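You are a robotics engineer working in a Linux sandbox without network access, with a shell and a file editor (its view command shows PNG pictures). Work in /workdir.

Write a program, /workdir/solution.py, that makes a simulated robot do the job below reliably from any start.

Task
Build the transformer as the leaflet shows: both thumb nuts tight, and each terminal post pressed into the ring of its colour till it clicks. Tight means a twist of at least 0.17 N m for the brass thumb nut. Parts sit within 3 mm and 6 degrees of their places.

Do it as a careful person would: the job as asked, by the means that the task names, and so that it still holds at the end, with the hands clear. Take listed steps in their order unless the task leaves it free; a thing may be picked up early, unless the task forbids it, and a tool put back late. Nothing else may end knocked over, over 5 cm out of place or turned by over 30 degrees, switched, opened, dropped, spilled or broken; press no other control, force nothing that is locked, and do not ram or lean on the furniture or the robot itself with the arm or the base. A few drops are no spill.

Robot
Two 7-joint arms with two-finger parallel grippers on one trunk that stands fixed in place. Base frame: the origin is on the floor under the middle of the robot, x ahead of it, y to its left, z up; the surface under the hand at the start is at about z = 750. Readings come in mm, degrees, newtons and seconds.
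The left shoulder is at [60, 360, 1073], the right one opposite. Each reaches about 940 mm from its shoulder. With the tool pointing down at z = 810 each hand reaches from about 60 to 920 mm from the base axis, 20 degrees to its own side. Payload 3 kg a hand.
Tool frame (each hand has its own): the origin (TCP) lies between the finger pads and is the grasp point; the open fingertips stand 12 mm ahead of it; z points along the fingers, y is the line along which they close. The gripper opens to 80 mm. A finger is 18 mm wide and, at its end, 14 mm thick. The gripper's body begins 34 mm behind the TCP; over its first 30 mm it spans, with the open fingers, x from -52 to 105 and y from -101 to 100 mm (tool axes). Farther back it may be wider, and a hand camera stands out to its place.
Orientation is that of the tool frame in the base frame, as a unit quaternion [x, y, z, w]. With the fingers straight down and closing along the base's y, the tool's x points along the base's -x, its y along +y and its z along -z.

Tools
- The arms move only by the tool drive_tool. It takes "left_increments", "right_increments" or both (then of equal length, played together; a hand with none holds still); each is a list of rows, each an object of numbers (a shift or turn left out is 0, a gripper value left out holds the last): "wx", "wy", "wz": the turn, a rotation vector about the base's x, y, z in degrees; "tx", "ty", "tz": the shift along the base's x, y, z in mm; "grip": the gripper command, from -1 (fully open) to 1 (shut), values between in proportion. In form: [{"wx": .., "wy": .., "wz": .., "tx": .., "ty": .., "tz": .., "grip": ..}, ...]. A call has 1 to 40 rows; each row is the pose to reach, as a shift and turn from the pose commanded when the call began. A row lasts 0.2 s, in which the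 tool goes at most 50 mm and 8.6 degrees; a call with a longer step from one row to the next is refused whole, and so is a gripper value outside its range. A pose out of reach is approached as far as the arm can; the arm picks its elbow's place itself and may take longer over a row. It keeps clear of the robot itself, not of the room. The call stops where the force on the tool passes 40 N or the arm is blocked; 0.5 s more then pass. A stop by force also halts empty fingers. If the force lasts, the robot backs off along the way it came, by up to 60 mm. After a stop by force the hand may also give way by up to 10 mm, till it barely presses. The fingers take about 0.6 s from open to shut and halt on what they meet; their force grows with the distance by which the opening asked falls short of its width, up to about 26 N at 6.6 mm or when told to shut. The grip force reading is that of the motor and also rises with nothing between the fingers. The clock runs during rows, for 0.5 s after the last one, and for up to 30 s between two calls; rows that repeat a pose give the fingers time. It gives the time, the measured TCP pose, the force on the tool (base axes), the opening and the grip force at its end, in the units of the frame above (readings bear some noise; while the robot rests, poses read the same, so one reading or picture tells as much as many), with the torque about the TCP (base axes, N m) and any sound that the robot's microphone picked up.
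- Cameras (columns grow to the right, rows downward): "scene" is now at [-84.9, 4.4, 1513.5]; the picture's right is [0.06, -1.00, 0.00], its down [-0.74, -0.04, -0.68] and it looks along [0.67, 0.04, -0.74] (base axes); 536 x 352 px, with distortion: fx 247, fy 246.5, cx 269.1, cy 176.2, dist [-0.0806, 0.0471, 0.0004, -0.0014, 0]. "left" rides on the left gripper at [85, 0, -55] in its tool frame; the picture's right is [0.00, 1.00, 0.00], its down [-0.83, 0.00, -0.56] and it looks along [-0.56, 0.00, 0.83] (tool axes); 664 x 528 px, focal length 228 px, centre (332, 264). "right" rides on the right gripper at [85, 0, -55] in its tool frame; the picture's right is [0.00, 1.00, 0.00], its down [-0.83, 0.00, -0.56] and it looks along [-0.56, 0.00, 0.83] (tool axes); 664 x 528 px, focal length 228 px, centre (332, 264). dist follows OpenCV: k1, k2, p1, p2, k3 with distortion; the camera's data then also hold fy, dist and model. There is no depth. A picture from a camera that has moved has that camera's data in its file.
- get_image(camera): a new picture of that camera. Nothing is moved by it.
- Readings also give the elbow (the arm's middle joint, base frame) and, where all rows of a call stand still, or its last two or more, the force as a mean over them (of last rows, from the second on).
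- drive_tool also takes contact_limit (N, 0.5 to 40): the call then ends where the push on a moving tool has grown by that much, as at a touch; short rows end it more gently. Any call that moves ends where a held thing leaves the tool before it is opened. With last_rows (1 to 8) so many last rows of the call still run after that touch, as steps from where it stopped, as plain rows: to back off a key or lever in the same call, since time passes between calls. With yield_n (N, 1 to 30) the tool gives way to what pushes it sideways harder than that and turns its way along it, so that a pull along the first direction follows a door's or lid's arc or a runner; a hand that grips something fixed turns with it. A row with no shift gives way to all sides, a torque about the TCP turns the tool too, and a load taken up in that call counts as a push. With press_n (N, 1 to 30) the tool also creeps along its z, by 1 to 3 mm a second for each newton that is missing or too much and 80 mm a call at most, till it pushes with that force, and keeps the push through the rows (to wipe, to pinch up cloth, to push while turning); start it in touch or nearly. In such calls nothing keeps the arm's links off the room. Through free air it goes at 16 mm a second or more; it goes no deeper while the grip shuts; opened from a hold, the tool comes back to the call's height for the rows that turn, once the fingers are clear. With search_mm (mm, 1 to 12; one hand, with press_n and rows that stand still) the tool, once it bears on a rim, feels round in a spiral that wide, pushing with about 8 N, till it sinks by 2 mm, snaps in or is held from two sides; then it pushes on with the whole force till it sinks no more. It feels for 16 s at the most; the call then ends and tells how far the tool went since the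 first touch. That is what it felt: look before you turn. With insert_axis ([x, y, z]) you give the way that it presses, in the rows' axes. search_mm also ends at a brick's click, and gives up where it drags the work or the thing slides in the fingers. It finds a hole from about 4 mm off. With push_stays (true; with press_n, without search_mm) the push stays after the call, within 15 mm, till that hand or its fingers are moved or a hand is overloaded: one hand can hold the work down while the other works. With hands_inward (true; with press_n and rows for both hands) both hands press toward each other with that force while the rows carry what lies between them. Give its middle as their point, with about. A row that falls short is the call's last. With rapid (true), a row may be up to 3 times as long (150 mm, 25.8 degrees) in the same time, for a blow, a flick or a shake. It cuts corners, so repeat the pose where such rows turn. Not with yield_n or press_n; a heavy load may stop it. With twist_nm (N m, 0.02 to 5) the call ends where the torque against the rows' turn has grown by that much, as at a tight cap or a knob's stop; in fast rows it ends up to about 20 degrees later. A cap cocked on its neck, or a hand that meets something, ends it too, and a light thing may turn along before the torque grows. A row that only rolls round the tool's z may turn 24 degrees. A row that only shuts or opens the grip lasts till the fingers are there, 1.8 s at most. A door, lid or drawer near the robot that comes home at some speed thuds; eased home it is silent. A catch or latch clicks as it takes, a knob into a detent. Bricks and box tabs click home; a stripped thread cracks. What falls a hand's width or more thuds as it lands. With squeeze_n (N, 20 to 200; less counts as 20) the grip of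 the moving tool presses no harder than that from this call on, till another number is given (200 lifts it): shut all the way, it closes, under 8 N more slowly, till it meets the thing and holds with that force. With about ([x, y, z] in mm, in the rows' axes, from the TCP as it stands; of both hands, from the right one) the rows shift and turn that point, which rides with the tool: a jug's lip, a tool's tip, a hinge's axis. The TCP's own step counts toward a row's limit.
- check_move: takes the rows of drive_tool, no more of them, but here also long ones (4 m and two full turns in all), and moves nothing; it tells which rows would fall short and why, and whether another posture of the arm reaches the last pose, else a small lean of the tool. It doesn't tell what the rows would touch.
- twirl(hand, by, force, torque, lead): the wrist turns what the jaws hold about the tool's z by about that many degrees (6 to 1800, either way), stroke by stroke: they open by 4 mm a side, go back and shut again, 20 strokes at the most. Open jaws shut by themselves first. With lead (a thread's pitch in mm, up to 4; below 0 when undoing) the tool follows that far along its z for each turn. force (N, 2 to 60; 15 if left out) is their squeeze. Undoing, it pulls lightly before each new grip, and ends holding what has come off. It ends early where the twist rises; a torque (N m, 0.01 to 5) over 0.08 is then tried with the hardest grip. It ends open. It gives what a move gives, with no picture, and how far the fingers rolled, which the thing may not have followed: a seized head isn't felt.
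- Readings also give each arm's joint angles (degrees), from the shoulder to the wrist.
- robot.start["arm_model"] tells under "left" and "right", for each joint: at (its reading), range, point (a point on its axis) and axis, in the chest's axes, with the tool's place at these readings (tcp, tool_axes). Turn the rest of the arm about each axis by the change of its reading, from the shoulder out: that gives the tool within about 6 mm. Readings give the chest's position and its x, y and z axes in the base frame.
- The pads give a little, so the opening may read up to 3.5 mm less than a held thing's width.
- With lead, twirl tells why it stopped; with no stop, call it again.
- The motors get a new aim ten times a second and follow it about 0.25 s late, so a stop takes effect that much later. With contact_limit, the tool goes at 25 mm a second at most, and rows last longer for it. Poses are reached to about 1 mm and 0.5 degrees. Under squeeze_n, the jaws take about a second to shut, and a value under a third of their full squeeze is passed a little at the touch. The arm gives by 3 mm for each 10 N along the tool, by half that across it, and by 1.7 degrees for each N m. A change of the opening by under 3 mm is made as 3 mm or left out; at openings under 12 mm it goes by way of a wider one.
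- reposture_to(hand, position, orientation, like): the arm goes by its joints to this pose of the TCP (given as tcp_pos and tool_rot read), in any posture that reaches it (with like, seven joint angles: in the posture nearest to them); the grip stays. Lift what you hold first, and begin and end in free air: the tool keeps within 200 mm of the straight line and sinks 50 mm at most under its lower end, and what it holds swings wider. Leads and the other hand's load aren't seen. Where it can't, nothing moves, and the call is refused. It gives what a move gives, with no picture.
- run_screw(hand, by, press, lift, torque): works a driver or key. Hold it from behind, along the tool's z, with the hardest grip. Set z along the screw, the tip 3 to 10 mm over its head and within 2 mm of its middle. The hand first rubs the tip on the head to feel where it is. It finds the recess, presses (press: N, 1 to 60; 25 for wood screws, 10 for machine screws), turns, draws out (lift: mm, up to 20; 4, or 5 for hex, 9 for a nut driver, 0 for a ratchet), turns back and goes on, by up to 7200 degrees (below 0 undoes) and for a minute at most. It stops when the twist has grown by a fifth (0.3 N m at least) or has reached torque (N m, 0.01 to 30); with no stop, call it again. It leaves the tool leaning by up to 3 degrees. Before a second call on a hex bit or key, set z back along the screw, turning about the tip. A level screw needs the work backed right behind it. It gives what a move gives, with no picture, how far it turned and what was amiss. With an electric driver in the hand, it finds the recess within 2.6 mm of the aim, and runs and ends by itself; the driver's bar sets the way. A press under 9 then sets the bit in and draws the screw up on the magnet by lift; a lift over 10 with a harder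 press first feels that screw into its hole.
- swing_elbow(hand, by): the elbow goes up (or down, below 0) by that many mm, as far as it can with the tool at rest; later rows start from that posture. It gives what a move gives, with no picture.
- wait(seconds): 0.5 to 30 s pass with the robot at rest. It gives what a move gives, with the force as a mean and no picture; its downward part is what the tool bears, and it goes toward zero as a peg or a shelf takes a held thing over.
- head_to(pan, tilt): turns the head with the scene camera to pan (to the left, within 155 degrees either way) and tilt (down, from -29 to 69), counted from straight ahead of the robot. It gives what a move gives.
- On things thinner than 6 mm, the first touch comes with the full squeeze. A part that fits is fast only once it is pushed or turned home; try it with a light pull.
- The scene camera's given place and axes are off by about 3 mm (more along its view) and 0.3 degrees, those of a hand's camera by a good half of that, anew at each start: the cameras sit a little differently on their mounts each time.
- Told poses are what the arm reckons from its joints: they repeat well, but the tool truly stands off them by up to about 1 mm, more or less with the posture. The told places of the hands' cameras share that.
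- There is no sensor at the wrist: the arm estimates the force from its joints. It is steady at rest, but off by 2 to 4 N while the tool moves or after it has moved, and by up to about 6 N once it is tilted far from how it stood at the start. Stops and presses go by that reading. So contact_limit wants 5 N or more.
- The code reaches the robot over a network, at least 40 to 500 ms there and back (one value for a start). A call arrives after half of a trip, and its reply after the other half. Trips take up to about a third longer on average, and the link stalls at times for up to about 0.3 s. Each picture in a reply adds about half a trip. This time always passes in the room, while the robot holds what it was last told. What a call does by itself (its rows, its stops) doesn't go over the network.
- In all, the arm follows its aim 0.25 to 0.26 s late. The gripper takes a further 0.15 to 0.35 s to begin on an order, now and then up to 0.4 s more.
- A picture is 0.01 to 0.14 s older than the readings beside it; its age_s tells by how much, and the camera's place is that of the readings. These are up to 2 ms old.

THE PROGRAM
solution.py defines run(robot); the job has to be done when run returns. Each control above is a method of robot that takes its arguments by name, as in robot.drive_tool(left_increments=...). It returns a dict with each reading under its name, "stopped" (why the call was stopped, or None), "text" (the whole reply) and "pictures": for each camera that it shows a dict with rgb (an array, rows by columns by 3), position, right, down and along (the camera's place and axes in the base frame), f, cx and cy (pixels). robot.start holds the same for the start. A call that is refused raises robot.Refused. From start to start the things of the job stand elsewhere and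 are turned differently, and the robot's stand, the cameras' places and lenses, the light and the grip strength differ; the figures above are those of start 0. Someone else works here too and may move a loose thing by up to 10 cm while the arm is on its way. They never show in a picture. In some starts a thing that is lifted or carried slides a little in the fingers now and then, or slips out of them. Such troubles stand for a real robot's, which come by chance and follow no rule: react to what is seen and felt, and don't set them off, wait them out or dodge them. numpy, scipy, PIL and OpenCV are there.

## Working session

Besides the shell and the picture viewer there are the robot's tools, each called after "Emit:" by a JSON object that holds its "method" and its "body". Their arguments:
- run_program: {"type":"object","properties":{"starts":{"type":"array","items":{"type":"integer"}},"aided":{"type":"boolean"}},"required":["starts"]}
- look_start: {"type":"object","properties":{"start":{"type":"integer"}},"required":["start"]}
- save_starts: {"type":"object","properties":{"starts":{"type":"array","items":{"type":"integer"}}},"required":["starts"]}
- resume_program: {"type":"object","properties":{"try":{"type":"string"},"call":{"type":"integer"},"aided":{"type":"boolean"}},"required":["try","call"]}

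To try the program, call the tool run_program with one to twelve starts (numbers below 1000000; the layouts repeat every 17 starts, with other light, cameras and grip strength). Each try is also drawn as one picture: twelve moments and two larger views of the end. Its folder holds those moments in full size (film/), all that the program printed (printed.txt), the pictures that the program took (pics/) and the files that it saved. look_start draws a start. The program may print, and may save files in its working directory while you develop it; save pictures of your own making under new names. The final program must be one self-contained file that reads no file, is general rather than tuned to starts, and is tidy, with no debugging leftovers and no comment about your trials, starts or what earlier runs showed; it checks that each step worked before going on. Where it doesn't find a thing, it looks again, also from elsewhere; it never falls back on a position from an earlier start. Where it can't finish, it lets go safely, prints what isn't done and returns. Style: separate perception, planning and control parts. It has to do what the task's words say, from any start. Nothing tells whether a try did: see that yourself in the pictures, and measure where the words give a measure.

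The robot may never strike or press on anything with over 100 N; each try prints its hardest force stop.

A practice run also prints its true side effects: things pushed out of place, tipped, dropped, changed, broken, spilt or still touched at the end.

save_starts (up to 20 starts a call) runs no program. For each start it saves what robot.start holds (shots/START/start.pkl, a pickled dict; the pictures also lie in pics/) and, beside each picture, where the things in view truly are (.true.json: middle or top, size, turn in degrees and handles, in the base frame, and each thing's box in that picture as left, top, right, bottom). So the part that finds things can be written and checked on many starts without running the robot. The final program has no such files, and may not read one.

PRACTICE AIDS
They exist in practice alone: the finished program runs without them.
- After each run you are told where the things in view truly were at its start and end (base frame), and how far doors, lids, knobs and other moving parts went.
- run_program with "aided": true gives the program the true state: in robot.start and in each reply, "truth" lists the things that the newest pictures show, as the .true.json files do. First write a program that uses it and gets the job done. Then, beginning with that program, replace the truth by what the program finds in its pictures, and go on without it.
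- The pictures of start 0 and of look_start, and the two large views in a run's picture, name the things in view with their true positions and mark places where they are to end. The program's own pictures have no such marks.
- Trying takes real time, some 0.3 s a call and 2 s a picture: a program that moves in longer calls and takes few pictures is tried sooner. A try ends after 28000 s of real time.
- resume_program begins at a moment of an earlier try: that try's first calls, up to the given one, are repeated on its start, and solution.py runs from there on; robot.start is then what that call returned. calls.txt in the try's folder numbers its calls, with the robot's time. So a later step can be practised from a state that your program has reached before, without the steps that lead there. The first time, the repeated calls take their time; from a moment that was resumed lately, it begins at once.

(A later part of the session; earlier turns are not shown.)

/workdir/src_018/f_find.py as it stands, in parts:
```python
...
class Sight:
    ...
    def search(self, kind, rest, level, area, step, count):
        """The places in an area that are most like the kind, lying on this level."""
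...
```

```bash
cd /workdir && cat src/o_build* && cat dev.py && cat lg cp.py mp.py ed.py
```

```text
# ----------------------------------------------------------------------------
# The job
# ----------------------------------------------------------------------------

SURVEY_SPOTS = {1: ((500, 380), (760, 380), (740, 110), (500, 110)), -1: ((500, -440), (760, -440), (740, -160), (500, -160))}
SURVEY_SHIFTS, SURVEY_HEIGHT = ((0, 0), (-70, 90), (-40, -70)), 980.0
TRIES_A_STEP = 20


class Builder:
    """Works through the leaflet with one hand at a time."""

    def __init__(self, robot):
        self.world = World()
        self.hands = {1: Hand(robot, "left", self.world), -1: Hand(robot, "right", self.world)}
        self.working, self.troubles = self.hands[1], (Trouble, robot.Refused)
        self.seats, self.post_seats = leaflet_seats(), []
        self.shifts = itertools.cycle(SURVEY_SHIFTS)
        self.core_seen, self.doubt = False, None

    def hand(self, side):
        """The hand of one side, once the other is out of its way."""
        self.working = self.hands[-side]
        self.working.park()
        self.working = self.hands[side]
        return self.working

    def look_over(self, point):
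        return self.hand(1 if point[1] > -30 else -1).look_over(point)

    def get_ready(self):
        for hand in self.hands.values():
            self.working = hand
            hand.go_through(pose((450, hand.side * 400, 1050), hand_down(180)), opening=FULL_OPENING)
            hand.calibrate()
            hand.go_through(hand.home)
            hand.home_joints = hand.joints
        for _ in SURVEY_SHIFTS:
            self.survey()
            if not self.world.missing():
                break

    def survey(self):
        """Look over the whole bench, each time from other spots."""
        views, shift = [], next(self.shifts)
        self.working.park()
        for side, spots in SURVEY_SPOTS.items():
            hand = self.hand(side)
            for spot in spots:
                hand.go_through(pose((*np.add(spot, shift), SURVEY_HEIGHT), hand_down(180)), opening=FULL_OPENING)
                views.append(hand.look())
            hand.go_through(hand.home)
        self.world.survey(views)

    def look_again(self, point):
        """Account for all things after trouble at a point: near it, on other things, then anywhere."""
        views = []
        for shift in ((0, 0, 0), (70, 110, 0), (70, -110, 0)):
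            views.append(self.look_over(point + shift))
            self.world.review(views, point)
            if not self.world.missing():
                return
        self.survey()
        for thing in self.world.missing():
            self.world.find_perched(thing, views, point)

    def locate_core(self):
        core = self.world.core
        if core.frame is None:
            self.survey()
        self.core_seen = core.frame is not None and self.world.find_core(self.look_over(core.middle + (0, next(self.shifts)[1], 0)))
        if not self.core_seen:
            raise Trouble("the core is not to be seen")

    def advance(self, seat):
        """Make one move toward filling a seat."""
        parts = [thing for thing in self.world.loose() if thing.kind is seat.kind]
        plan = next_move(self.world, parts, seat)
        if not plan:
            self.survey()
            raise Trouble(f"there is no way to get at a {seat.kind.name}")
        hand = self.hand(plan.side)
        if not hand.reach_for(plan.thing, plan.grip):
            return
        if plan.trail:
            hand.drag(plan.thing, plan.trail)
            return
        hand.take(plan.thing)
        if plan.spot is not None:
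            hand.set_down(plan.spot)
        else:
            cost, yaw = Planner(self.world, plan.thing, seat).seating(hand.side, hand.hold, plan.grip.width)
            if cost == np.inf:
                raise Trouble(f"the {seat.kind.name} cannot be put on as it is held")
            (hand.plug_in if seat.on_board else hand.screw_on if seat.kind is NUT else hand.slip_on)(seat, yaw)

    def secure(self, seat):
        side, yaw = Planner(self.world, seat.part, seat).pressing()
        self.hand(side).press_home(seat, yaw)

    def tighten(self, seat, fully):
        grip = fitting_grips(NUT, NUT.rests[0])[0]
        planner = Planner(self.world, seat.part, seat)
        ways = {side: planner.seating(side, grip.hold, NUT_OPENING) for side in self.hands}
        side = min(ways, key=lambda side: ways[side][0] + 15 * (side != self.working.side))
        if ways[side][0] == np.inf:
            raise Trouble(f"neither hand can get at {seat}")
        self.hand(side).tighten(seat, grip.hold, ways[side][1], fully)

    def read_rings(self):
        view = self.look_over(self.world.board.middle + (0, next(self.shifts)[1] / 2, 0))
        if not self.world.follow_core(view):
            raise Lost(self.world.core)
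        colours = self.world.ring_colours(view)
        if not colours:
            raise Trouble("the colours of the board's rings are not to be made out")
        self.post_seats = [Seat(POSTS[colour], x, BOARD_THICKNESS, BOARD_THICKNESS + PIN_LENGTH) for colour, x in zip(colours, SOCKET_X)]

    def steps_left(self):
        """What is still to do, in its order, as (words, action, arguments)."""
        def filling(seats):
            for seat in seats:
                if not seat.filled:
                    yield f"put on {seat}", self.advance, (seat,)
                elif not seat.firm:
                    yield f"press home {seat}", self.secure, (seat,)

        if self.world.bench is None:
            yield "look over the bench", self.get_ready, ()
        if not self.core_seen:
            yield "find the core", self.locate_core, ()
        yield from filling(self.seats)
        first, second = self.seats[-2:]
        if not second.snug:
            yield f"turn down {second}", self.tighten, (second, False)
        for seat in (first, second):
            if not seat.tight:
                yield f"tighten {seat}", self.tighten, (seat, True)
        if not self.post_seats:
            yield "put the posts into their rings", self.read_rings, ()
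        yield from filling(self.post_seats)

    def note(self, trouble):
        """Take in what a trouble means; the clearing up comes before the next step."""
        hand, lost = self.working, getattr(trouble, "thing", None)
        self.doubt = hand.tool[:3, 3] if lost is None else lost.middle
        if lost is self.world.core:
            self.core_seen = False
        elif lost:
            lost.frame = lost.seat = None
            return
        if not hand.dropped:
            self.world.mishaps.append((hand.side, getattr(trouble, "target", hand.aim)))

    def empty_hand(self):
        hand = self.working
        hand.back_out()
        if hand.held:
            hand.set_down(Planner(self.world, hand.held, None).free_spot(hand.side, hand.grip))

    def clear_up(self):
        self.empty_hand()
        if self.world.bench is not None:
            self.look_again(self.doubt)
        self.doubt = None

    def build(self):
        """Do step after step, and clear up after each trouble. Returns the last trouble if it has to give up."""
        tries, trouble = collections.Counter(), None
        while step := next(self.steps_left(), None):
            words, action, arguments = step
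            if tries[words] >= TRIES_A_STEP:
                return trouble or f"no progress in trying to {words}"
            tries[words] += 1
            try:
                if self.doubt is None:
                    action(*arguments)
                else:
                    self.clear_up()
            except self.troubles as caught:
                trouble = caught
                self.note(trouble)
        return None

    def stand_down(self):
        """Put down what is held, and take both hands clear of the work."""
        for _ in range(3):
            try:
                if self.doubt is not None:
                    self.empty_hand()
                return self.working.park()
            except self.troubles as trouble:
                self.note(trouble)
        return None


def run(robot):
    builder = Builder(robot)
    try:
        trouble = builder.build()
    finally:
        builder.stand_down()
    if trouble:
        print(f"Stopped: {trouble}. Not done:", "; ".join(words for words, *_ in builder.steps_left()))
    else:
        print("The transformer is built: both nuts are tight and all five posts have clicked home.")


# ---- development logging (not part of the final program)
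import pickle, time, traceback
np.set_printoptions(precision=1, suppress=True, linewidth=200)
_LOG = open('log.txt', 'w', buffering=1)
_N = [0]; _TR = []
def _log(*a): print(*a, file=_LOG)
class _Robot:
    def __init__(s, r): s.r, s.start, s.Refused = r, r.start, r.Refused
    def __getattr__(s, k):
        def call(**kw):
            rep = getattr(s.r, k)(**kw); _N[0] += 1
            if k == 'check_move':
                if 'short' in rep['text']: _log(f'  #{_N[0]} check', rep['text'][:200])
                return rep
            if k == 'get_image':
                _log(f'  #{_N[0]} image', kw['camera'])
                _TR[:] = rep.get('truth', [])
                return rep
            h = kw.get('hand') or ('left' if 'left_increments' in kw else 'right')
            rows = kw.get(h + '_increments', [])
            o = {a: b for a, b in kw.items() if a not in ('hand', h + '_increments', 'insert_axis')}
            extra = [l[:150] for l in rep['text'].split('\n') if l and not re.match(r'(left|right|chest|head|time|stopped|stops so)', l)]
            if 'time' in rep:
                _log(f'  #{_N[0]} t{rep["time"]:.0f} {h[0]}', k if k != 'drive_tool' else f'{len(rows)}r', o or '', np.array(rep[h + '_tcp_pos']), 'F', np.array(rep[h + '_contact_force']), 'op', rep[h + '_opening'],
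                     ('STOP ' + rep['stopped'].split('; the comm')[0][:130]) if rep['stopped'] else '', *extra)
            return rep
        return call
def _wrap(cls, name, before=None, after=None):
    f = getattr(cls, name)
    def g(*a, **k):
        if before: _log(before(*a, **k))
        r = f(*a, **k)
        if after: _log(after(r, *a, **k))
        return r
    setattr(cls, name, g)
def _true(kind, middle):
    ts = [t for t in _TR if kind.name.split()[-1] in t['name'] and kind.name.split()[0] in t['name']]
    if not ts: return ''
    t = min(ts, key=lambda t: norm(t['centre'] - middle))
    return f" TRUE{np.array(t['centre']) - middle} tilt{t.get('tilt')}"
def _mid(kind, frame): return apply(frame, (kind.shape.corners.min(0) + kind.shape.corners.max(0)) / 2)
def _vs(w):
    off = []
    for t in _TR:
        ds = [norm(_mid(k.kind, k.frame) - t['centre']) for k in w.known() if k.kind.name.split()[-1] in t['name']]
        if re.search('spacer|coil|yoke|sleeve|board|nut|post', t['name']) and min(ds, default=99) > 5: off.append((t['name'], t['centre'], t.get('tilt')))
    return f'OFF{off}' if off else ''
def _fr(f): return f'{f[:3,3]} {heading(f[:,0]):.1f}' if f is not None else 'None'
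_wrap(World, 'follow', after=lambda r, w, t, v, reach, *a: f' follow {t.kind.name} {reach:.0f} {r} q{t.quality:.2f} {_fr(t.base)} rest{t.kind.rests.index(t.rest)}' + _true(t.kind, _mid(t.kind, t.frame)))
_wrap(World, 'follow_core', after=lambda r, w, *a: f' core {r} q{w.core.quality:.2f} {_fr(w.core.frame)}')
_wrap(World, 'height_seen', after=lambda r, w, seat, *a: f' seen_on q{seat.part.quality:.2f} {r if r is None else round(r,1)}')
_wrap(Hand, 'tighten', before=lambda h, s, *a: f'TIGHTEN {h.name} {s.x} {a[1:]}')
_wrap(Hand, 'press_home', before=lambda h, s, *a: f'PRESS')
_wrap(Hand, 'resists', after=lambda r, *a: f' resists {r}')
_wrap(World, 'review', after=lambda r, w, *a: f' review missing {[t.kind.name for t in w.missing()]} ' + _vs(w))
_wrap(World, 'find_perched', after=lambda r, w, t, *a: f' perched {t.kind.name} q{t.quality:.2f} {_fr(t.frame)}')
_wrap(Builder, 'clear_up', before=lambda b: f'CLEAR {b.doubt}')
_wrap(World, 'survey', after=lambda r, w, *a: 'SURVEY ' + '; '.join(f'{t.kind.name} q{t.quality:.2f}' for t in w.things if t.frame is None or t.quality < 0.6) + f' missing {[t.kind.name for t in w.missing()]}')
_wrap(World, 'ring_colours', after=lambda r, *a: f' rings {r}')
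_wrap(Arm, 'settle', after=lambda r, a, t, *x: f' settled err {a.tool[:3,3]-t[:3,3]} off {r}')
_wrap(Hand, 'height_over', after=lambda r, h, s: f' height {r:.1f} (seat {s.height} entry {s.entry})')
_wrap(Hand, 'reach_for', before=lambda h, t, g: f'TAKE {h.name} {t.kind.name} {_fr(t.base)} ' + (f'TOUCH {g.along}' if isinstance(g, Touch) else f'yaw{g.yaw} l{g.lean} s{g.skew} r{g.roll} a{g.along} g{g.gap} '))
_wrap(Hand, 'drag', before=lambda h, t, tr: f'DRAG to {_fr(tr[-1][1])}')
_wrap(Hand, 'set_down', before=lambda h, b, *a: f'DOWN {_fr(b)}')
_wrap(Hand, 'bring_over', before=lambda h, s, y: f'OVER x{s.x} yaw{y}')
_hs = hold_seen
def hold_seen(kind, hold, view):
    r = _hs(kind, hold, view)
    _log(f' hold q{r[1]:.2f} {r[0][:3,3]} d{r[0][:3,3]-hold[:3,3]} {to_rotvec(r[0][:3,:3]@hold[:3,:3].T)}' + _true(kind, _mid(kind, view.tool @ r[0]))); return r
_T = Trouble.__init__
def _ti(s, m): _log('TROUBLE', m); Exception.__init__(s, m)
Trouble.__init__ = _ti
_B = []
def _dump(b):
    w = b.world; ix = lambda t: None if t is None else w.things.index(t)
    return dict(things=[(t.frame, t.rest and t.kind.rests.index(t.rest), t.seat, t.quality) for t in w.things], fixtures=[t.frame for t in w.fixtures],
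                bench=None, parts=[(ix(s.part), s.side, s.firm, s.snug, s.tight) for s in b.seats + b.post_seats],
                hands={k: (h.mount, h.wood, h.aim, h.opening, ix(h.held), h.hold) for k, h in b.hands.items()})
_STATES = {}
_look = Arm.look
def _lk(a):
    v = _look(a); _STATES[_N[0]] = dict(_dump(_B[0]), hand=a.side); return v
Arm.look = _lk
_adv = Builder.advance
def _advance(b, seat):
    _log(f'ADVANCE after #{_N[0]} {seat}'); _STATES[-_N[0]] = _dump(b); _adv(b, seat)
Builder.advance = _advance
_init = Builder.__init__
RESUME = None
def _bi(b, robot):
    _init(b, robot); _B.append(b)
    if RESUME:
        import base64, zlib
        n, st, bare = pickle.loads(zlib.decompress(base64.b64decode(RESUME))); w = b.world; _N[0] = n
        for t, (f, r, s, q) in zip(w.things, st['things']): t.frame, t.rest, t.seat, t.quality = f, None if r is None else t.kind.rests[r], s, q
        w.fixtures = [Thing(BLOCK, f, BLOCK.rests[0]) for f in st['fixtures']]
        m = w.bench = BenchMap.__new__(BenchMap); m.grid = area_grid(BENCH_AREA, MAP_STEP, TABLE); m.bare = bare
        m.room = ndimage.distance_transform_edt(m.bare) * MAP_STEP; m.points = m._obstacles()
        if len(st['parts']) > len(b.seats): b.post_seats = [Seat(POSTS[c], x, 8, 18) for c, x in zip(POST_COLOURS, SOCKET_X)]
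        b.core_seen = True
        for s, p in zip(b.seats + b.post_seats, st['parts']): s.part = None if p[0] is None else w.things[p[0]]; s.side, s.firm, s.snug, s.tight = p[1:]
        for k, h in b.hands.items(): h.mount, h.wood, h.aim = st['hands'][k][:3]
Builder.__init__ = _bi
_run = run
def run(robot):
    try: _run(_Robot(robot))
    except Exception: _log(traceback.format_exc()); print(traceback.format_exc()[-300:])
    finally: pickle.dump((_STATES, _B[0].world.bench and _B[0].world.bench.bare), open('states.pkl', 'wb'))
#!/bin/bash
# lg run : the log less plain moves
grep -v -E "^  #[0-9]+ (image|t[0-9]+ [lr] [0-9]+r +(\{'contact_limit': 14.0\} )?\[[^]]*\] F \[[^]]*\] op [0-9.]+ $)" runs/$1/log.txt | cut -c1-${2:-230}
from load import *
import os
def pic(run,n):
    "n: number of the call in log.txt"
    imgs=[(int(m.group(1)),m.group(2)) for m in re.finditer(r'#(\d+) image (\w+)',open(f'/workdir/runs/{run}/log.txt').read())]
    fs=[f for f in sorted(glob.glob(f'/workdir/runs/{run}/pics/*.png')) if not os.path.basename(f).startswith('000')]
    if len(fs)!=len(imgs): fs=fs[len(fs)-len(imgs):]
    f=fs[[i for i,_ in imgs].index(n)]
    p=json.load(open(f[:-4]+'.json')); p['rgb']=cv2.imread(f)[:,:,::-1]
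    return p
def state(run,n):
    S,bare=pickle.load(open(f'/workdir/runs/{run}/states.pkl','rb')); st=S[n]; w=World()
    for t,(f,r,s,q) in zip(w.things,st['things']): t.frame,t.rest,t.seat,t.quality=f,None if r is None else t.kind.rests[r],s,q
    w.fixtures=[Thing(BLOCK,f,BLOCK.rests[0]) for f in st['fixtures']]
    if bare is not None:
        m=w.bench=BenchMap.__new__(BenchMap); m.grid=area_grid(BENCH_AREA,MAP_STEP,TABLE); m.bare=bare
        m.room=ndimage.distance_transform_edt(m.bare)*MAP_STEP; m.points=m._obstacles()
    return w,st
def view(run,n):
    w,st=state(run,n); mount,wood,aim,op,held,hold=st['hands'][st['hand']]
    return View(pic(run,n),op,mount,wood),w,(None if held is None else w.things[held]),hold
def crop(p,box=(150,60,514,400),z=1.5):
    return cv2.resize(gam(p['rgb'][box[1]:box[3],box[0]:box[2],::-1]),None,fx=z,fy=z,interpolation=cv2.INTER_CUBIC)[::-1,::-1]
if __name__=='__main__':
    ns=sys.argv[2:]; tile([crop(pic(sys.argv[1],int(n)),z=1.2 if len(ns)>4 else 1.7) for n in ns],3 if len(ns)>4 else 2)
from cp import *
def plan_view(w,z=0.9):
    H,W=int(800*z),int(1200*z); im=np.full((H,W,3),235,'u1')
    px=lambda P:np.c_[(560-P[:,1])*z,(1080-P[:,0])*z].astype(int)
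    for p,h in sorted(zip(px(w.bench.points).tolist(),w.bench.points[:,2]),key=lambda a:-a[1]): cv2.circle(im,tuple(p),1,(200-int(min(h-750,250)*.7),120,120),-1)
    for t in w.known():
        col={'spacer':(60,130,60),'copper coil':(40,90,200),'taped coil':(0,200,220),'board':(30,60,110),'nut':(0,160,200),'core':(130,100,80),'red post':(0,0,255),'blue post':(255,0,0),'green post':(0,200,0),'yellow post':(0,220,220)}.get(t.kind.name,(40,40,40))
        for pr in t.kind.shape.prisms: cv2.polylines(im,[cv2.convexHull(px(apply(t.frame,pr.corners)))],True,col,1)
    for x in range(400,1001,100): cv2.putText(im,str(x),(0,int((1080-x)*z)),0,.4,(0,0,0))
    for y in range(-600,501,100): cv2.putText(im,str(y),(int((560-y)*z),H-4),0,.4,(0,0,0))
    return im
def last(run):
    S,_=pickle.load(open(f'/workdir/runs/{run}/states.pkl','rb')); return min(S)
if __name__=='__main__':
    tile([plan_view(state(r,last(r))[0],.62) for r in sys.argv[1:]],2)
def sub(f,a,b,n=1):
    f=f if '.py' in f else [x for x in __import__('glob').glob('/workdir/src/*.py') if x.split('/')[-1].startswith(f+'_')][0]
    s=open(f).read(); assert s.count(a)==n,(f,a,s.count(a)); open(f,'w').write(s.replace(a,b))
def cut(f,a,b,new):
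    "replace from a up to (not including) b; b=None: to the end"
    f=f if '.py' in f else [x for x in __import__('glob').glob('/workdir/src/*.py') if x.split('/')[-1].startswith(f+'_')][0]
    s=open(f).read(); assert s.count(a)==1,(f,a,s.count(a)); i=s.index(a); j=len(s) if b is None else s.index(b,i+1); open(f,'w').write(s[:i]+new+s[j:])
```

```bash
cd /workdir && ./lg 025_start1 200 | awk '/#4[2-9][0-9] |#5[0-7][0-9] /{p=1} /#58[0-9] /{p=0} p' | head -120; ./lg 025_start1 200 | grep -n -E "TROUBLE|perched|SURVEY|CLEAR|review" | head -60
```

```text
ADVANCE after #421 the board
TAKE right board [ 800.4 -119.   750. ] -92.8 yaw0 l0 s0 r0 a0 g7 
 follow board 121 True q0.78 [ 800.9 -118.6  750. ] -92.6 rest0 TRUE[ 0.1 -0.4  0. ] tilt0
  #426 t661 r 6r {'contact_limit': 14.0} [ 802.3 -118.   774.2] F [-0.8 -0.7  1.2] op 61.9 STOP stopped in row 6 (right hand): the force on the tool changed by as much as was asked
  #427 t662 r 3r {'contact_limit': 14.0} [ 802.2 -117.8  774.1] F [0.3 0.3 1.9] op 61.9 STOP stopped in row 3 (right hand): the force on the tool changed by as much as was asked
TROUBLE the right hand met something 11 mm early
CLEAR [ 802.2 -117.8  774.1]
 review missing [] 
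ADVANCE after #433 the board
TAKE right board [ 800.7 -118.9  750. ] -92.7 yaw180 l-30 s0 r0 a0 g7 
 follow board 121 True q0.79 [ 800.8 -119.   750. ] -92.6 rest0 TRUE[ 0.2 -0.   0. ] tilt0
 settled err [ 0.3  0.3 -0.2] off [ 0.4 -0.5  0.6]
DOWN [590. 225. 750.] -75.0
 follow board 151 True q0.72 [589.3 225.6 750. ] -75.1 rest0 TRUE[0.7 0.4 0. ] tilt0
ADVANCE after #447 the board
TAKE left board [589.3 225.6 750. ] -75.1 yaw180 l0.0 s0.0 r0.0 a0 g7 
 follow board 121 True q0.78 [589.6 225.5 750. ] -75.1 rest0 TRUE[0.4 0.5 0. ] tilt0
 settled err [-0.3 -0.3 -0.4] off [0. 0. 0.]
OVER x0 yaw0
 hold q0.70 [-0.3  0.  13.7] d[-0.6  0.   0.6] [0.  0.  0.1] TRUE[ 0.2 -0.6  1.7] tilt0
 core True q0.90 [746.9  70.7 750. ] -89.9
 settled err [ 0.   0.1 -0.7] off [0. 0. 0.]
 height 129.1 (seat 125.0 entry 141.0)
 height 129.1 (seat 125.0 entry 141.0)
 height 125.2 (seat 125.0 entry 141.0)
 height 125.2 (seat 125.0 entry 141.0)
ADVANCE after #464 the left nut at 133 mm
TAKE left nut [686.8 -94.8 750. ] 1.4 yaw210 l0.0 s0.0 r0.0 a0 g7 
 follow nut 43 False q0.80 [686.8 -94.8 750. ] 1.4 rest0 TRUE[0.2 0.8 0. ] tilt0
 follow nut 220 False q0.80 [686.8 -94.8 750. ] 1.4 rest0 TRUE[0.2 0.8 0. ] tilt0
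TROUBLE the nut is not where it was
CLEAR [686.8 -94.8 759.1]
 review missing [] OFF[('brass thumb nut', [687.0, -94.0, 757.0], 0)]
ADVANCE after #475 the left nut at 133 mm
TAKE right nut [ 651.3 -233.2  750. ] -0.4 yaw165 l0 s0 r0 a0 g7 
 follow nut 43 True q0.86 [ 650.4 -233.2  750. ] -0.1 rest0 TRUE[ 0.6 -0.8  0. ] tilt0
 settled err [-0.2  0.2 -0.5] off [0. 0. 0.]
DOWN [ 590. -150.  750.] 0.0
 follow nut 73 True q0.85 [ 590.6 -149.9  750. ] 0.5 rest0 TRUE[ 0.4 -0.1  0. ] tilt0
ADVANCE after #487 the left nut at 133 mm
TAKE left nut [ 590.6 -149.9  750. ] 0.5 yaw15 l0.0 s0.0 r0.0 a0 g7 
 follow nut 43 True q0.89 [ 592.3 -149.3  750. ] 0.7 rest0 TRUE[-1.3 -0.7  0. ] tilt0
 settled err [ 0.1  0.3 -0.4] off [0. 0. 0.]
OVER x-76.0 yaw225
  #497 t791 l 22r  [584.1 -78.  794.1] F [-1.1 -1.8  2.6] op 0.0 STOP stopped in row 5 (left hand): the held thing left the tool
TROUBLE the left arm was stopped: stopped in row 5 (left hand): the held thing left the tool; the commanded pose is now the measured one
CLEAR [584.1 -78.  794.1]
 review missing [] OFF[('brass thumb nut', [687.0, -94.0, 757.0], 0)]
ADVANCE after #505 the left nut at 133 mm
TAKE left nut [ 587.2 -136.1  750. ] 1.0 yaw15 l0.0 s0.0 r0.0 a0 g7 
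 follow nut 43 True q0.89 [ 588.9 -135.6  750. ] 0.8 rest0 TRUE[-0.9 -1.4  0. ] tilt0
 settled err [ 0.5 -0.3  0.6] off [0. 0. 0.]
OVER x-76.0 yaw225
  #516 t829 l swing_elbow {'by': 200} [746.4 147.  932.2] F [ 0.5 -1.9 -0.2] op 23.5 
 hold q0.80 [-0.2 -0.1 14.7] d[ 0.1 -0.1 -0.9] [-0. -0. -0.] TRUE[ 1.8 -0.8  0.7] tilt0
 core True q0.91 [746.8  71.1 750. ] -90.0
 settled err [-0.3 -0.  -0.3] off [0. 0. 0.]
 height 139.2 (seat 133.0 entry 141.0)
  #521 t896 l twirl {'by': 1800.0, 'force': 15, 'torque': 0.15, 'lead': 1.0} [747.7 146.2 901.6] F [-0.2 -0.6  2. ] op 37.9  fingers rolled: 1090.0 strokes: 7
  #522 t957 l twirl {'by': 782.0, 'force': 15, 'torque': 0.15, 'lead': 1.0} [747.4 146.4 899.5] F [ 0.5 -2.1  2.9] op 37.9  fingers rolled: 782.0 strokes: 6
ADVANCE after #524 the right nut at 133 mm
TAKE right nut [688.5 -92.8 750. ] 29.6 yaw90 l0 s0 r0 a0 g7 
 follow nut 43 True q0.63 [687.9 -95.7 750. ] 29.9 rest1 TRUE[-0.9  1.7  0. ] tilt0
ADVANCE after #529 the right nut at 133 mm
TAKE right nut [687.9 -95.7 750. ] 29.9 yaw300 l-50 s0.0 r0.0 a0.0 g7.0 
 follow nut 43 False q0.63 [687.9 -95.7 750. ] 29.9 rest1 TRUE[-0.9  1.7  0. ] tilt0
 follow nut 220 False q0.63 [687.9 -95.7 750. ] 29.9 rest1 TRUE[-0.9  1.7  0. ] tilt0
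TROUBLE the nut is not where it was
CLEAR [687.9 -95.7 754.9]
 review missing [] OFF[('brass thumb nut', [687.0, -94.0, 757.0], 0)]
ADVANCE after #541 the right nut at 133 mm
TAKE right nut [684.6 -93.1 750. ] 54.6 yaw270 l-42 s0 r0 a0 g7 
 follow nut 43 False q0.65 [684.6 -93.1 750. ] 54.6 rest2 TRUE[ 4.1 -2.2 -5.2] tilt0
 follow nut 220 False q0.65 [684.6 -93.1 750. ] 54.6 rest2 TRUE[ 4.1 -2.2 -5.2] tilt0
TROUBLE the nut is not where it was
CLEAR [684.6 -93.1 762.2]
 review missing [] OFF[('brass thumb nut', [687.0, -94.0, 757.0], 0)]
ADVANCE after #551 the right nut at 133 mm
TAKE right nut [686.5 -89.1 750. ] 8.9 yaw90 l0 s15 r0 a0 g7 
 follow nut 43 True q0.55 [686.9 -93.6 750. ] 8.5 rest1 TRUE[ 0.1 -0.4  0. ] tilt0
ADVANCE after #554 the right nut at 133 mm
TAKE right nut [686.9 -93.6 750. ] 8.5 yaw315 l28 s0.0 r0.0 a0.0 g7.0 
 follow nut 43 False q0.55 [686.9 -93.6 750. ] 8.5 rest1 TRUE[ 0.1 -0.4  0. ] tilt0
 follow nut 220 False q0.55 [686.9 -93.6 750. ] 8.5 rest1 TRUE[ 0.1 -0.4  0. ] tilt0
TROUBLE the nut is not where it was
CLEAR [686.9 -93.6 754.9]
 review missing [] OFF[('brass thumb nut', [687.0, -95.0, 757.0], 2)]
ADVANCE after #565 the right nut at 133 mm
TAKE right nut [688.3 -89.3 750. ] 2.5 yaw90 l-15 s28 r0 a0 g7 
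 follow nut 43 False q0.61 [688.3 -89.3 750. ] 2.5 rest2 TRUE[-1.2 -7.8 -5.2] tilt2
 follow nut 220 False q0.61 [688.3 -89.3 750. ] 2.5 rest2 TRUE[-1.2 -7.8 -5.2] tilt2
TROUBLE the nut is not where it was
CLEAR [688.3 -89.3 762.2]
 review missing [] OFF[('brass thumb nut', [687.0, -95.0, 757.0], 2)]
ADVANCE after #574 the right nut at 133 mm
TAKE right nut [688.6 -89.7 750. ] -2.2 yaw90 l0 s28 r0 a0 g7 
 follow nut 43 False q0.59 [688.6 -89.7 750. ] -2.2 rest2 TRUE[-1.7 -7.4 -5.2] tilt2
 follow nut 220 False q0.59 [688.6 -89.7 750. ] -2.2 rest2 TRUE[-1.7 -7.4 -5.2] tilt2
TROUBLE the nut is not where it was
CLEAR [688.6 -89.7 762.2]
 review missing [] OFF[('brass thumb nut', [687.0, -95.0, 757.0], 2)]
1:SURVEY  missing []
173:TROUBLE the right arm was stopped: stopped in row 5 (right hand): the held thing left the tool; the commanded pose is now the measured one
174:CLEAR [ 753.6 -179.7  810.5]
175: review missing [] OFF[('terminal board', [790.0, -182.0, 761.0], 19)]
180:TROUBLE the board is not where it was
181:CLEAR [ 785.9 -181.3  766. ]
182: review missing ['board'] OFF[('terminal board', [790.0, -182.0, 761.0], 19)]
183: review missing ['board'] OFF[('terminal board', [790.0, -182.0, 761.0], 19)]
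184: review missing ['board'] OFF[('terminal board', [790.0, -182.0, 761.0], 19)]
185:SURVEY board q0.59 missing []
193:TROUBLE the board is not where it was
194:CLEAR [ 788.3 -181.2  766. ]
195: review missing ['board'] OFF[('terminal board', [790.0, -182.0, 761.0], 19)]
196: review missing ['board'] OFF[('terminal board', [790.0, -182.0, 761.0], 19)]
197: review missing ['board'] OFF[('terminal board', [790.0, -182.0, 761.0], 19)]
198:SURVEY board q0.60 missing ['board']
199: perched board q0.68 [ 788.2 -181.8  760. ] -89.9
206:TROUBLE the jaws read 0 mm on the board
207:CLEAR [ 789.6 -261.6  771. ]
208: review missing ['rack'] OFF[('terminal board', [784.0, -175.0, 754.0], 0)]
209: review missing ['rack'] 
210: review missing ['rack'] 
211:SURVEY rack q0.83 missing ['rack']
212: perched rack q0.66 [ 711.2 -190.1  754. ] 96.0
224:TROUBLE the right hand met something 10 mm early
225:CLEAR [ 800.8 -120.5  775.9]
226: review missing [] 
232:TROUBLE the right hand met something 11 mm early
233:CLEAR [ 802.2 -117.8  774.1]
234: review missing [] 
257:TROUBLE the nut is not where it was
258:CLEAR [686.8 -94.8 759.1]
259: review missing [] OFF[('brass thumb nut', [687.0, -94.0, 757.0], 0)]
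272:TROUBLE the left arm was stopped: stopped in row 5 (left hand): the held thing left the tool; the commanded pose is now the measured one
273:CLEAR [584.1 -78.  794.1]
274: review missing [] OFF[('brass thumb nut', [687.0, -94.0, 757.0], 0)]
294:TROUBLE the nut is not where it was
295:CLEAR [687.9 -95.7 754.9]
296: review missing [] OFF[('brass thumb nut', [687.0, -94.0, 757.0], 0)]
301:TROUBLE the nut is not where it was
302:CLEAR [684.6 -93.1 762.2]
303: review missing [] OFF[('brass thumb nut', [687.0, -94.0, 757.0], 0)]
311:TROUBLE the nut is not where it was
312:CLEAR [686.9 -93.6 754.9]
313: review missing [] OFF[('brass thumb nut', [687.0, -95.0, 757.0], 2)]
318:TROUBLE the nut is not where it was
319:CLEAR [688.3 -89.3 762.2]
320: review missing [] OFF[('brass thumb nut', [687.0, -95.0, 757.0], 2)]
325:TROUBLE the nut is not where it was
326:CLEAR [688.6 -89.7 762.2]
327: review missing [] OFF[('brass thumb nut', [687.0, -95.0, 757.0], 2)]
```

```bash
cd /workdir && export OMP_NUM_THREADS=1 && ./lg 025_start1 220 | sed -n 160,236p; grep -n "image" runs/025_start1/log.txt | awk '{print $2}' | tr '\n' ' '; python3 mp.py 025_start1; cp v.png v2.png
```

```text
 hold q0.65 [ 0.1  0.  13.9] d[ 0.3  0.  -2. ] [0. 2. 0.] TRUE[ 0.3  1.  -0.7] tilt0
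 core True q0.87 [748.1  70.7 750. ] -89.8
 settled err [ 0.3 -0.2  0. ] off [-0.1  0.3  0.1]
 height 131.2 (seat 111.0 entry 141.0)
 height 131.2 (seat 111.0 entry 141.0)
 height 111.9 (seat 111.0 entry 141.0)
 height 111.9 (seat 111.0 entry 141.0)
ADVANCE after #267 the board
TAKE right board [ 814.3 -188.3  762. ] -88.6 yaw180 l-15 s0 r0 a0 g7 
 follow board 121 True q0.77 [ 813.8 -188.6  762. ] -88.5 rest0 TRUE[ 0.2 -0.4  0. ] tilt0
 settled err [ 0.4 -0.2  0.6] off [0. 0. 0.]
DOWN [590. 225. 750.] -150.0
  #275 t420 r 23r  [ 753.6 -179.7  810.5] F [ 1.9 -0.8  0.9] op 0.0 STOP stopped in row 5 (right hand): the held thing left the tool
TROUBLE the right arm was stopped: stopped in row 5 (right hand): the held thing left the tool; the commanded pose is now the measured one
CLEAR [ 753.6 -179.7  810.5]
 review missing [] OFF[('terminal board', [790.0, -182.0, 761.0], 19)]
ADVANCE after #281 the board
TAKE right board [ 785.9 -181.3  762. ] 90.2 yaw0 l-15 s0 r0 a-78 g7 
 follow board 121 False q0.66 [ 785.9 -181.3  762. ] 90.2 rest0 TRUE[ 4.1 -0.7 -5. ] tilt19
 follow board 220 False q0.66 [ 785.9 -181.3  762. ] 90.2 rest0 TRUE[ 4.1 -0.7 -5. ] tilt19
TROUBLE the board is not where it was
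CLEAR [ 785.9 -181.3  766. ]
 review missing ['board'] OFF[('terminal board', [790.0, -182.0, 761.0], 19)]
 review missing ['board'] OFF[('terminal board', [790.0, -182.0, 761.0], 19)]
 review missing ['board'] OFF[('terminal board', [790.0, -182.0, 761.0], 19)]
SURVEY board q0.59 missing []
ADVANCE after #316 the board
TAKE right board [ 786.7 -182.   762. ] 88.7 yaw0 l-15 s10 r0 a0 g7 
 follow board 121 True q0.60 [ 788.3 -181.2  762. ] -90.5 rest0 TRUE[ 1.7 -0.8 -5. ] tilt19
ADVANCE after #319 the board
TAKE right board [ 788.3 -181.2  762. ] -90.5 yaw180 l-15 s-10 r0 a0 g7 
 follow board 121 False q0.60 [ 788.3 -181.2  762. ] -90.5 rest0 TRUE[ 1.7 -0.8 -5. ] tilt19
 follow board 220 False q0.60 [ 788.3 -181.2  762. ] -90.5 rest0 TRUE[ 1.7 -0.8 -5. ] tilt19
TROUBLE the board is not where it was
CLEAR [ 788.3 -181.2  766. ]
 review missing ['board'] OFF[('terminal board', [790.0, -182.0, 761.0], 19)]
 review missing ['board'] OFF[('terminal board', [790.0, -182.0, 761.0], 19)]
 review missing ['board'] OFF[('terminal board', [790.0, -182.0, 761.0], 19)]
SURVEY board q0.60 missing ['board']
 perched board q0.68 [ 788.2 -181.8  760. ] -89.9
ADVANCE after #354 the board
TAKE right board [ 788.2 -181.8  760. ] -89.9 yaw0 l0 s-10 r0 a78 g7 
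 follow board 121 True q0.56 [ 788.1 -183.5  760. ] -89.5 rest0 TRUE[ 1.9  1.5 -3. ] tilt19
 settled err [0.3 0.2 4.3] off [-0.2 -0.3 -9.5]
DRAG to [ 820.  -218.5  760. ] -113.9
  #366 t568 r 1r  [ 789.6 -261.6  771. ] F [0.3 1.7 0.3] op 0.0 STOP stopped in row 1 (right hand): the force on the tool passed its limit at 40 N (the readings are from after the stop)
TROUBLE the jaws read 0 mm on the board
CLEAR [ 789.6 -261.6  771. ]
 review missing ['rack'] OFF[('terminal board', [784.0, -175.0, 754.0], 0)]
 review missing ['rack'] 
 review missing ['rack'] 
SURVEY rack q0.83 missing ['rack']
 perched rack q0.66 [ 711.2 -190.1  754. ] 96.0
ADVANCE after #398 the board
TAKE right board [ 783.5 -175.6  750. ] -92.8 yaw180 l-15 s0 r0 a-78 g7 
 follow board 121 True q0.86 [ 783.2 -175.3  750. ] -92.7 rest0 TRUE[0.8 0.3 0. ] tilt0
 settled err [ 0.4 -0.4  0.3] off [0. 0. 0.]
DRAG to [ 801.9 -118.5  750. ] -92.8
 follow board 151 True q0.80 [ 800.5 -119.2  750. ] -92.6 rest0 TRUE[0.5 0.2 0. ] tilt0
ADVANCE after #408 the board
TAKE right board [ 800.5 -119.2  750. ] -92.6 yaw180 l-15 s0 r0 a0 g7 
 follow board 121 True q0.80 [ 800.7 -119.3  750. ] -92.7 rest0 TRUE[0.3 0.3 0. ] tilt0
  #414 t642 r 6r {'contact_limit': 14.0} [ 800.8 -120.3  776. ] F [0.4 0.4 1.6] op 62.4 STOP stopped in row 6 (right hand): the force on the tool changed by as much as was asked
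  #415 t644 r 3r {'contact_limit': 14.0} [ 800.8 -120.5  775.9] F [-0.5 -1.2  0.7] op 62.4 STOP stopped in row 3 (right hand): the force on the tool changed by as much as was asked
TROUBLE the right hand met something 10 mm early
CLEAR [ 800.8 -120.5  775.9]
 review missing [] 
ADVANCE after #421 the board
TAKE right board [ 800.4 -119.   750. ] -92.8 yaw0 l0 s0 r0 a0 g7 
 follow board 121 True q0.78 [ 800.9 -118.6  750. ] -92.6 rest0 TRUE[ 0.1 -0.4  0. ] tilt0
  #426 t661 r 6r {'contact_limit': 14.0} [ 802.3 -118.   774.2] F [-0.8 -0.7  1.2] op 61.9 STOP stopped in row 6 (right hand): the force on the tool changed by as much as was asked
  #427 t662 r 3r {'contact_limit': 14.0} [ 802.2 -117.8  774.1] F [0.3 0.3 1.9] op 61.9 STOP stopped in row 3 (right hand): the force on the tool changed by as much as was asked
TROUBLE the right hand met something 11 mm early
CLEAR [ 802.2 -117.8  774.1]
 review missing [] 
ADVANCE after #433 the board
TAKE right board [ 800.7 -118.9  750. ] -92.7 yaw180 l-30 s0 r0 a0 g7 
#2 #5 #8 #10 #12 #14 #17 #19 #21 #23 #27 #30 #36 #47 #52 #58 #71 #76 #82 #89 #93 #99 #106 #110 #116 #123 #126 #132 #145 #148 #154 #163 #166 #172 #181 #184 #191 #195 #201 #213 #220 #226 #239 #248 #251 #259 #270 #281 #284 #290 #293 #296 #300 #302 #304 #306 #309 #311 #313 #315 #319 #322 #328 #331 #334 #338 #340 #342 #344 #347 #349 #351 #353 #357 #372 #375 #378 #382 #384 #386 #388 #391 #393 #395 #397 #401 #408 #412 #421 #424 #433 #436 #447 #452 #458 #467 #475 #478 #487 #492 #505 #510 #517 #529 #534 #541 #544 #551 #554 #559 #565 #568 #574 #577 #583 #586 #596 #600 #606 #616 #626 #643 #661 #666 #675 #680 #687 #695 #704 #711 #727 #734 #744 #754 #766 #775 #779 #786 #796 #806 #813 #823 
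```

View /workdir/v2.png

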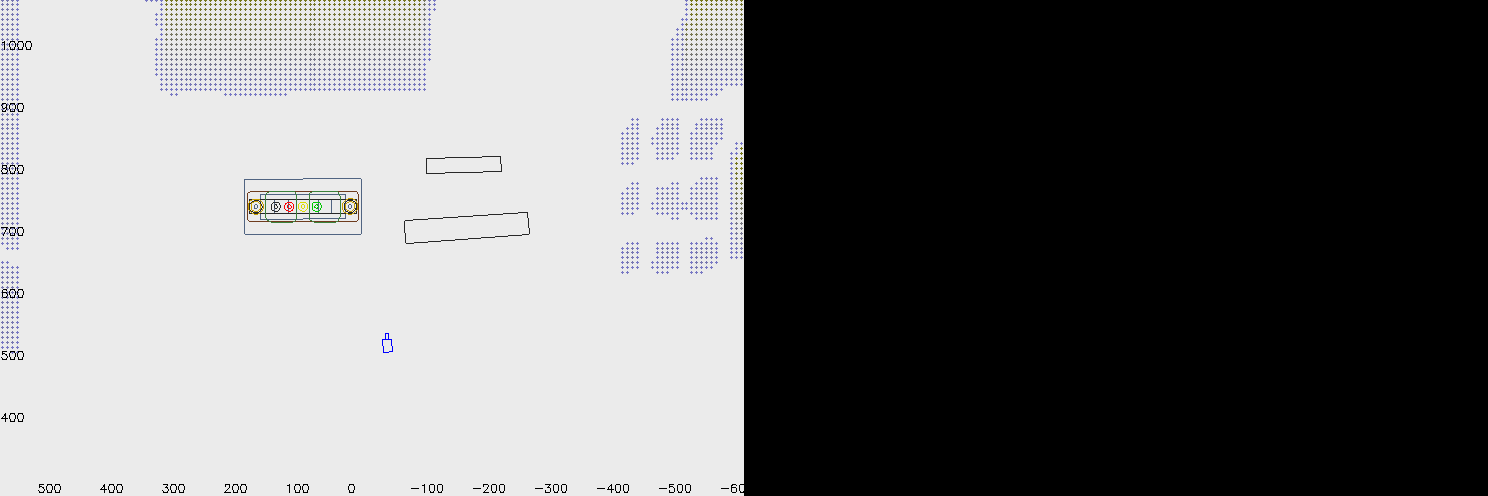

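```bash
cd /workdir && export OMP_NUM_THREADS=1 && python3 cp.py 025_start1 270 281 357 372 412 467 529 544 586; python3 - <<'E'
import pickle,numpy as np
S,_=pickle.load(open('runs/025_start1/states.pkl','rb'))
for n in sorted(k for k in S if k>0):
    f=S[n]['things'][3][0]
    print(n, None if f is None else (np.round(f[:3,3]), round(float(np.degrees(np.arctan2(f[1,0],f[0,0]))))), end='; ') if n in (27,270,281,357,372,375,397,401,412,467,529,823) else 0
E
ls runs/025_start1; cat runs/025_start1/printed.txt | head
```

```text
27 (array([ 748., -184.,  750.]), 90); 270 (array([ 748., -184.,  750.]), 90); 281 (array([ 748., -184.,  750.]), 90); 357 (array([ 746., -185.,  750.]), 91); 372 (array([ 746., -185.,  750.]), 91); 375 None; 397 None; 401 (array([ 711., -190.,  754.]), 96); 412 (array([ 711., -190.,  754.]), 96); 467 (array([ 711., -191.,  754.]), 96); 529 (array([ 715., -193.,  754.]), 92); 823 (array([ 713., -193.,  754.]), 94); calls.txt
film
film.png
log.txt
pics
printed.txt
solution.py
states.pkl
The transformer is built: both nuts are tight and all five posts have clicked home.
```

View /workdir/v.png

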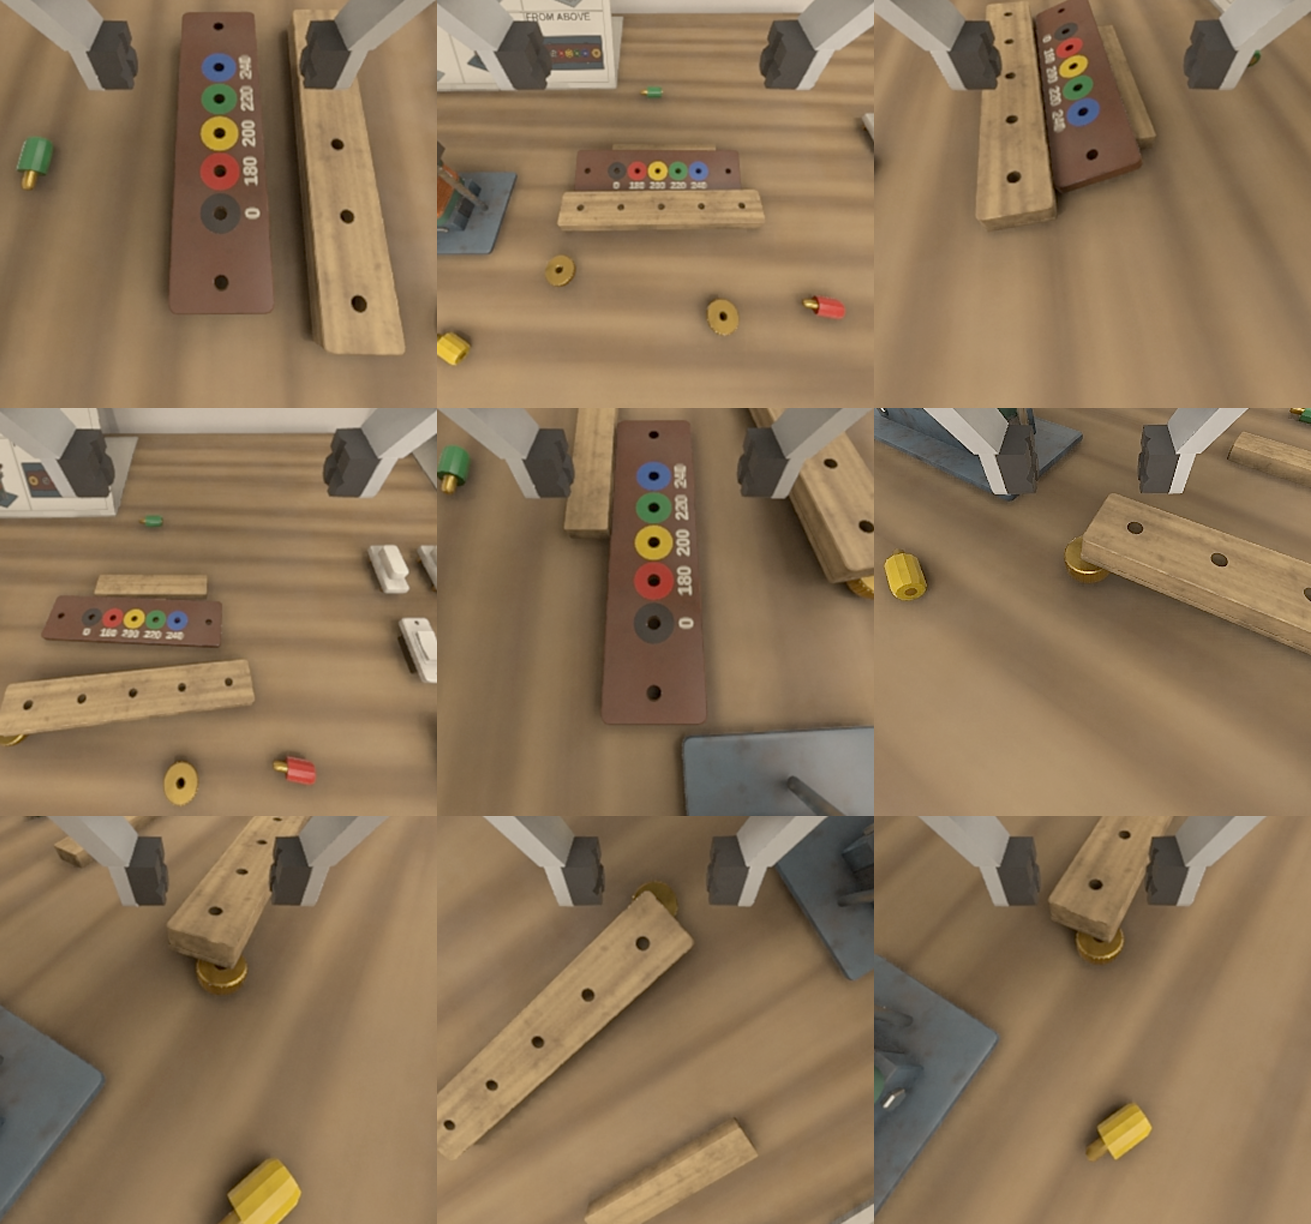

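```bash
cd /workdir && python3 - <<'E'
import re,glob
for f in sorted(glob.glob('runs/*/log.txt')):
    L=open(f).read().split('\n'); last=None; n=0
    for i,l in enumerate(L):
        if l.startswith('TAKE'): last=l[:60]; it=i
        if 'left the tool' in l and l.startswith('  #'):
            n+=1
            prev=[x for x in L[it:i] if re.match(r'  #\d+ t',x)][-1]
            print(f.split('/')[1],last,'|',re.sub(r'\s+',' ',prev.split(' F')[0])[-42:],'|',re.sub(r'\s+',' ',l.split(' F')[0]),re.search(r'row \d+',l).group(0))
E
```

```text
013_start0 TAKE left taped coil [464.3 171.4 750. ] 39.7 yaw180 l0.0 s0 |  #159 t281 l 1r [464.4 171.2 769.2] |  #160 t283 l 9r [464.6 170.9 880.6] row 6
013_start0 TAKE left nut [ 425.7 -211.   750. ] -0.4 yaw15 l0.0 s0.0 r0 |  #302 t524 l 3r [ 427.6 -210.3 820.1] |  #303 t526 l 17r [ 470.4 -141.4 841.8] row 4
013_start0 TAKE left nut [ 437.1 -136.6  750. ] -0.3 yaw195 l0.0 s0.0 r |  #314 t548 l 3r [ 435. -135.3 819.3] |  #315 t550 l 11r [511.1 -34.4 859.9] row 4
015_start0 TAKE right nut [781.4 -70.8 750. ] -0.9 yaw150 l0.0 s0.0 r0. |  #312 t773 r 1r [781.4 -70.4 764.1] |  #313 t775 r 15r [729.1 -65.4 855. ] row 7
015_start0 TAKE right nut [764.8 -68.6 750. ] 0.0 yaw330 l0.0 s0.0 r0.0 |  #323 t792 r 1r [766.6 -69.3 765. ] |  #324 t794 r 19r [716.3 -64.9 852.8] row 8
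015_start5 TAKE right board [ 789.7 -261.1  750. ] -93.3 yaw0 l0.0 s0.0 |  #252 t469 r 1r [ 788.7 -260.9 773. ] |  #253 t472 r 12r [ 743. -194.7 913.9] row 7
015_start9 TAKE left black post [730.7  22.7 750. ] 98.8 yaw180 l-42 s- |  #351 t1246 l 31r [484.9 54.2 810. ] |  #352 t1248 l 8r [487.2 -1. 809.8] row 5
018_start1 TAKE right board [ 814.3 -188.2  762. ] -88.6 yaw180 l-15 s0 |  #234 t396 r 1r [ 813.9 -190.1 777.3] |  #235 t400 r 23r [ 447.1 -126.8 809.8] row 20
018_start1 TAKE left black post [591.7 174.  750. ] 59.5 yaw180 l-50.0  |  #363 t1031 l 1r [592.8 176.2 765.9] |  #364 t1033 l 28r [594.9 173.8 866.3] row 5
018_start6 TAKE left taped coil [806.8 170.  750. ] 47.8 yaw90 l0 s0 r0 |  #147 t304 l 1r [805. 170.1 768.4] |  #148 t307 l 17r [715.8 125.2 810.4] row 10
018_start6 TAKE right green post [ 657.3 -528.   750. ] 96.3 yaw0 l0 s0 |  #535 t1546 r 1r [ 657.2 -528.4 763.7] |  #536 t1550 r 24r [ 554.8 -238. 795. ] row 18
025_start1 TAKE right board [ 814.3 -188.3  762. ] -88.6 yaw180 l-15 s0 |  #273 t418 r 1r [ 814.3 -189.8 778. ] |  #275 t420 r 23r [ 753.6 -179.7 810.5] row 5
025_start1 TAKE left nut [ 590.6 -149.9  750. ] 0.5 yaw15 l0.0 s0.0 r0. |  #495 t789 l 1r [ 592.3 -148.9 764.3] |  #497 t791 l 22r [584.1 -78. 794.1] row 5
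```

```bash
cd /workdir && python3 - <<'E'
import re,glob,numpy as np
R=[]
for f in sorted(glob.glob('runs/0(1[5-9]|2*)*/log.txt'))+sorted(glob.glob('runs/01[5-9]*/log.txt'))+sorted(glob.glob('runs/02*/log.txt')):
    for l in open(f):
        m=re.match(r' settled err \[(.*)\] off \[(.*)\]',l)
        if m: R.append(np.r_[np.fromstring(m.group(1),sep=' '),np.fromstring(m.group(2),sep=' ')])
R=np.array(R); print(len(R)); 
for k in range(6): print(k,np.percentile(R[:,k],[0,1,5,50,95,99,100]).round(1))
print(R[abs(R[:,3:]).max(1)>2.2])
E
grep -h -B1 "settled" runs/01[5-9]*/log.txt runs/02*/log.txt | grep -c STOP; grep -h -B2 "settled" runs/01[5-9]*/log.txt runs/02*/log.txt | grep STOP | cut -c1-150 | head -20
```

```text
630
0 [-0.7 -0.6 -0.4  0.   0.5  0.7  0.7]
1 [-0.7 -0.7 -0.5  0.   0.5  0.7  0.9]
2 [-1.1 -0.8 -0.7  0.   0.7  0.9  4.3]
3 [-0.9 -0.7 -0.4  0.   0.3  0.5  0.6]
4 [-1.3 -0.6 -0.3  0.   0.5  0.9  1.2]
5 [-9.5 -0.6 -0.3  0.   0.2  0.7  1.1]
[[ 0.3  0.2  4.3 -0.2 -0.3 -9.5]]
0
```

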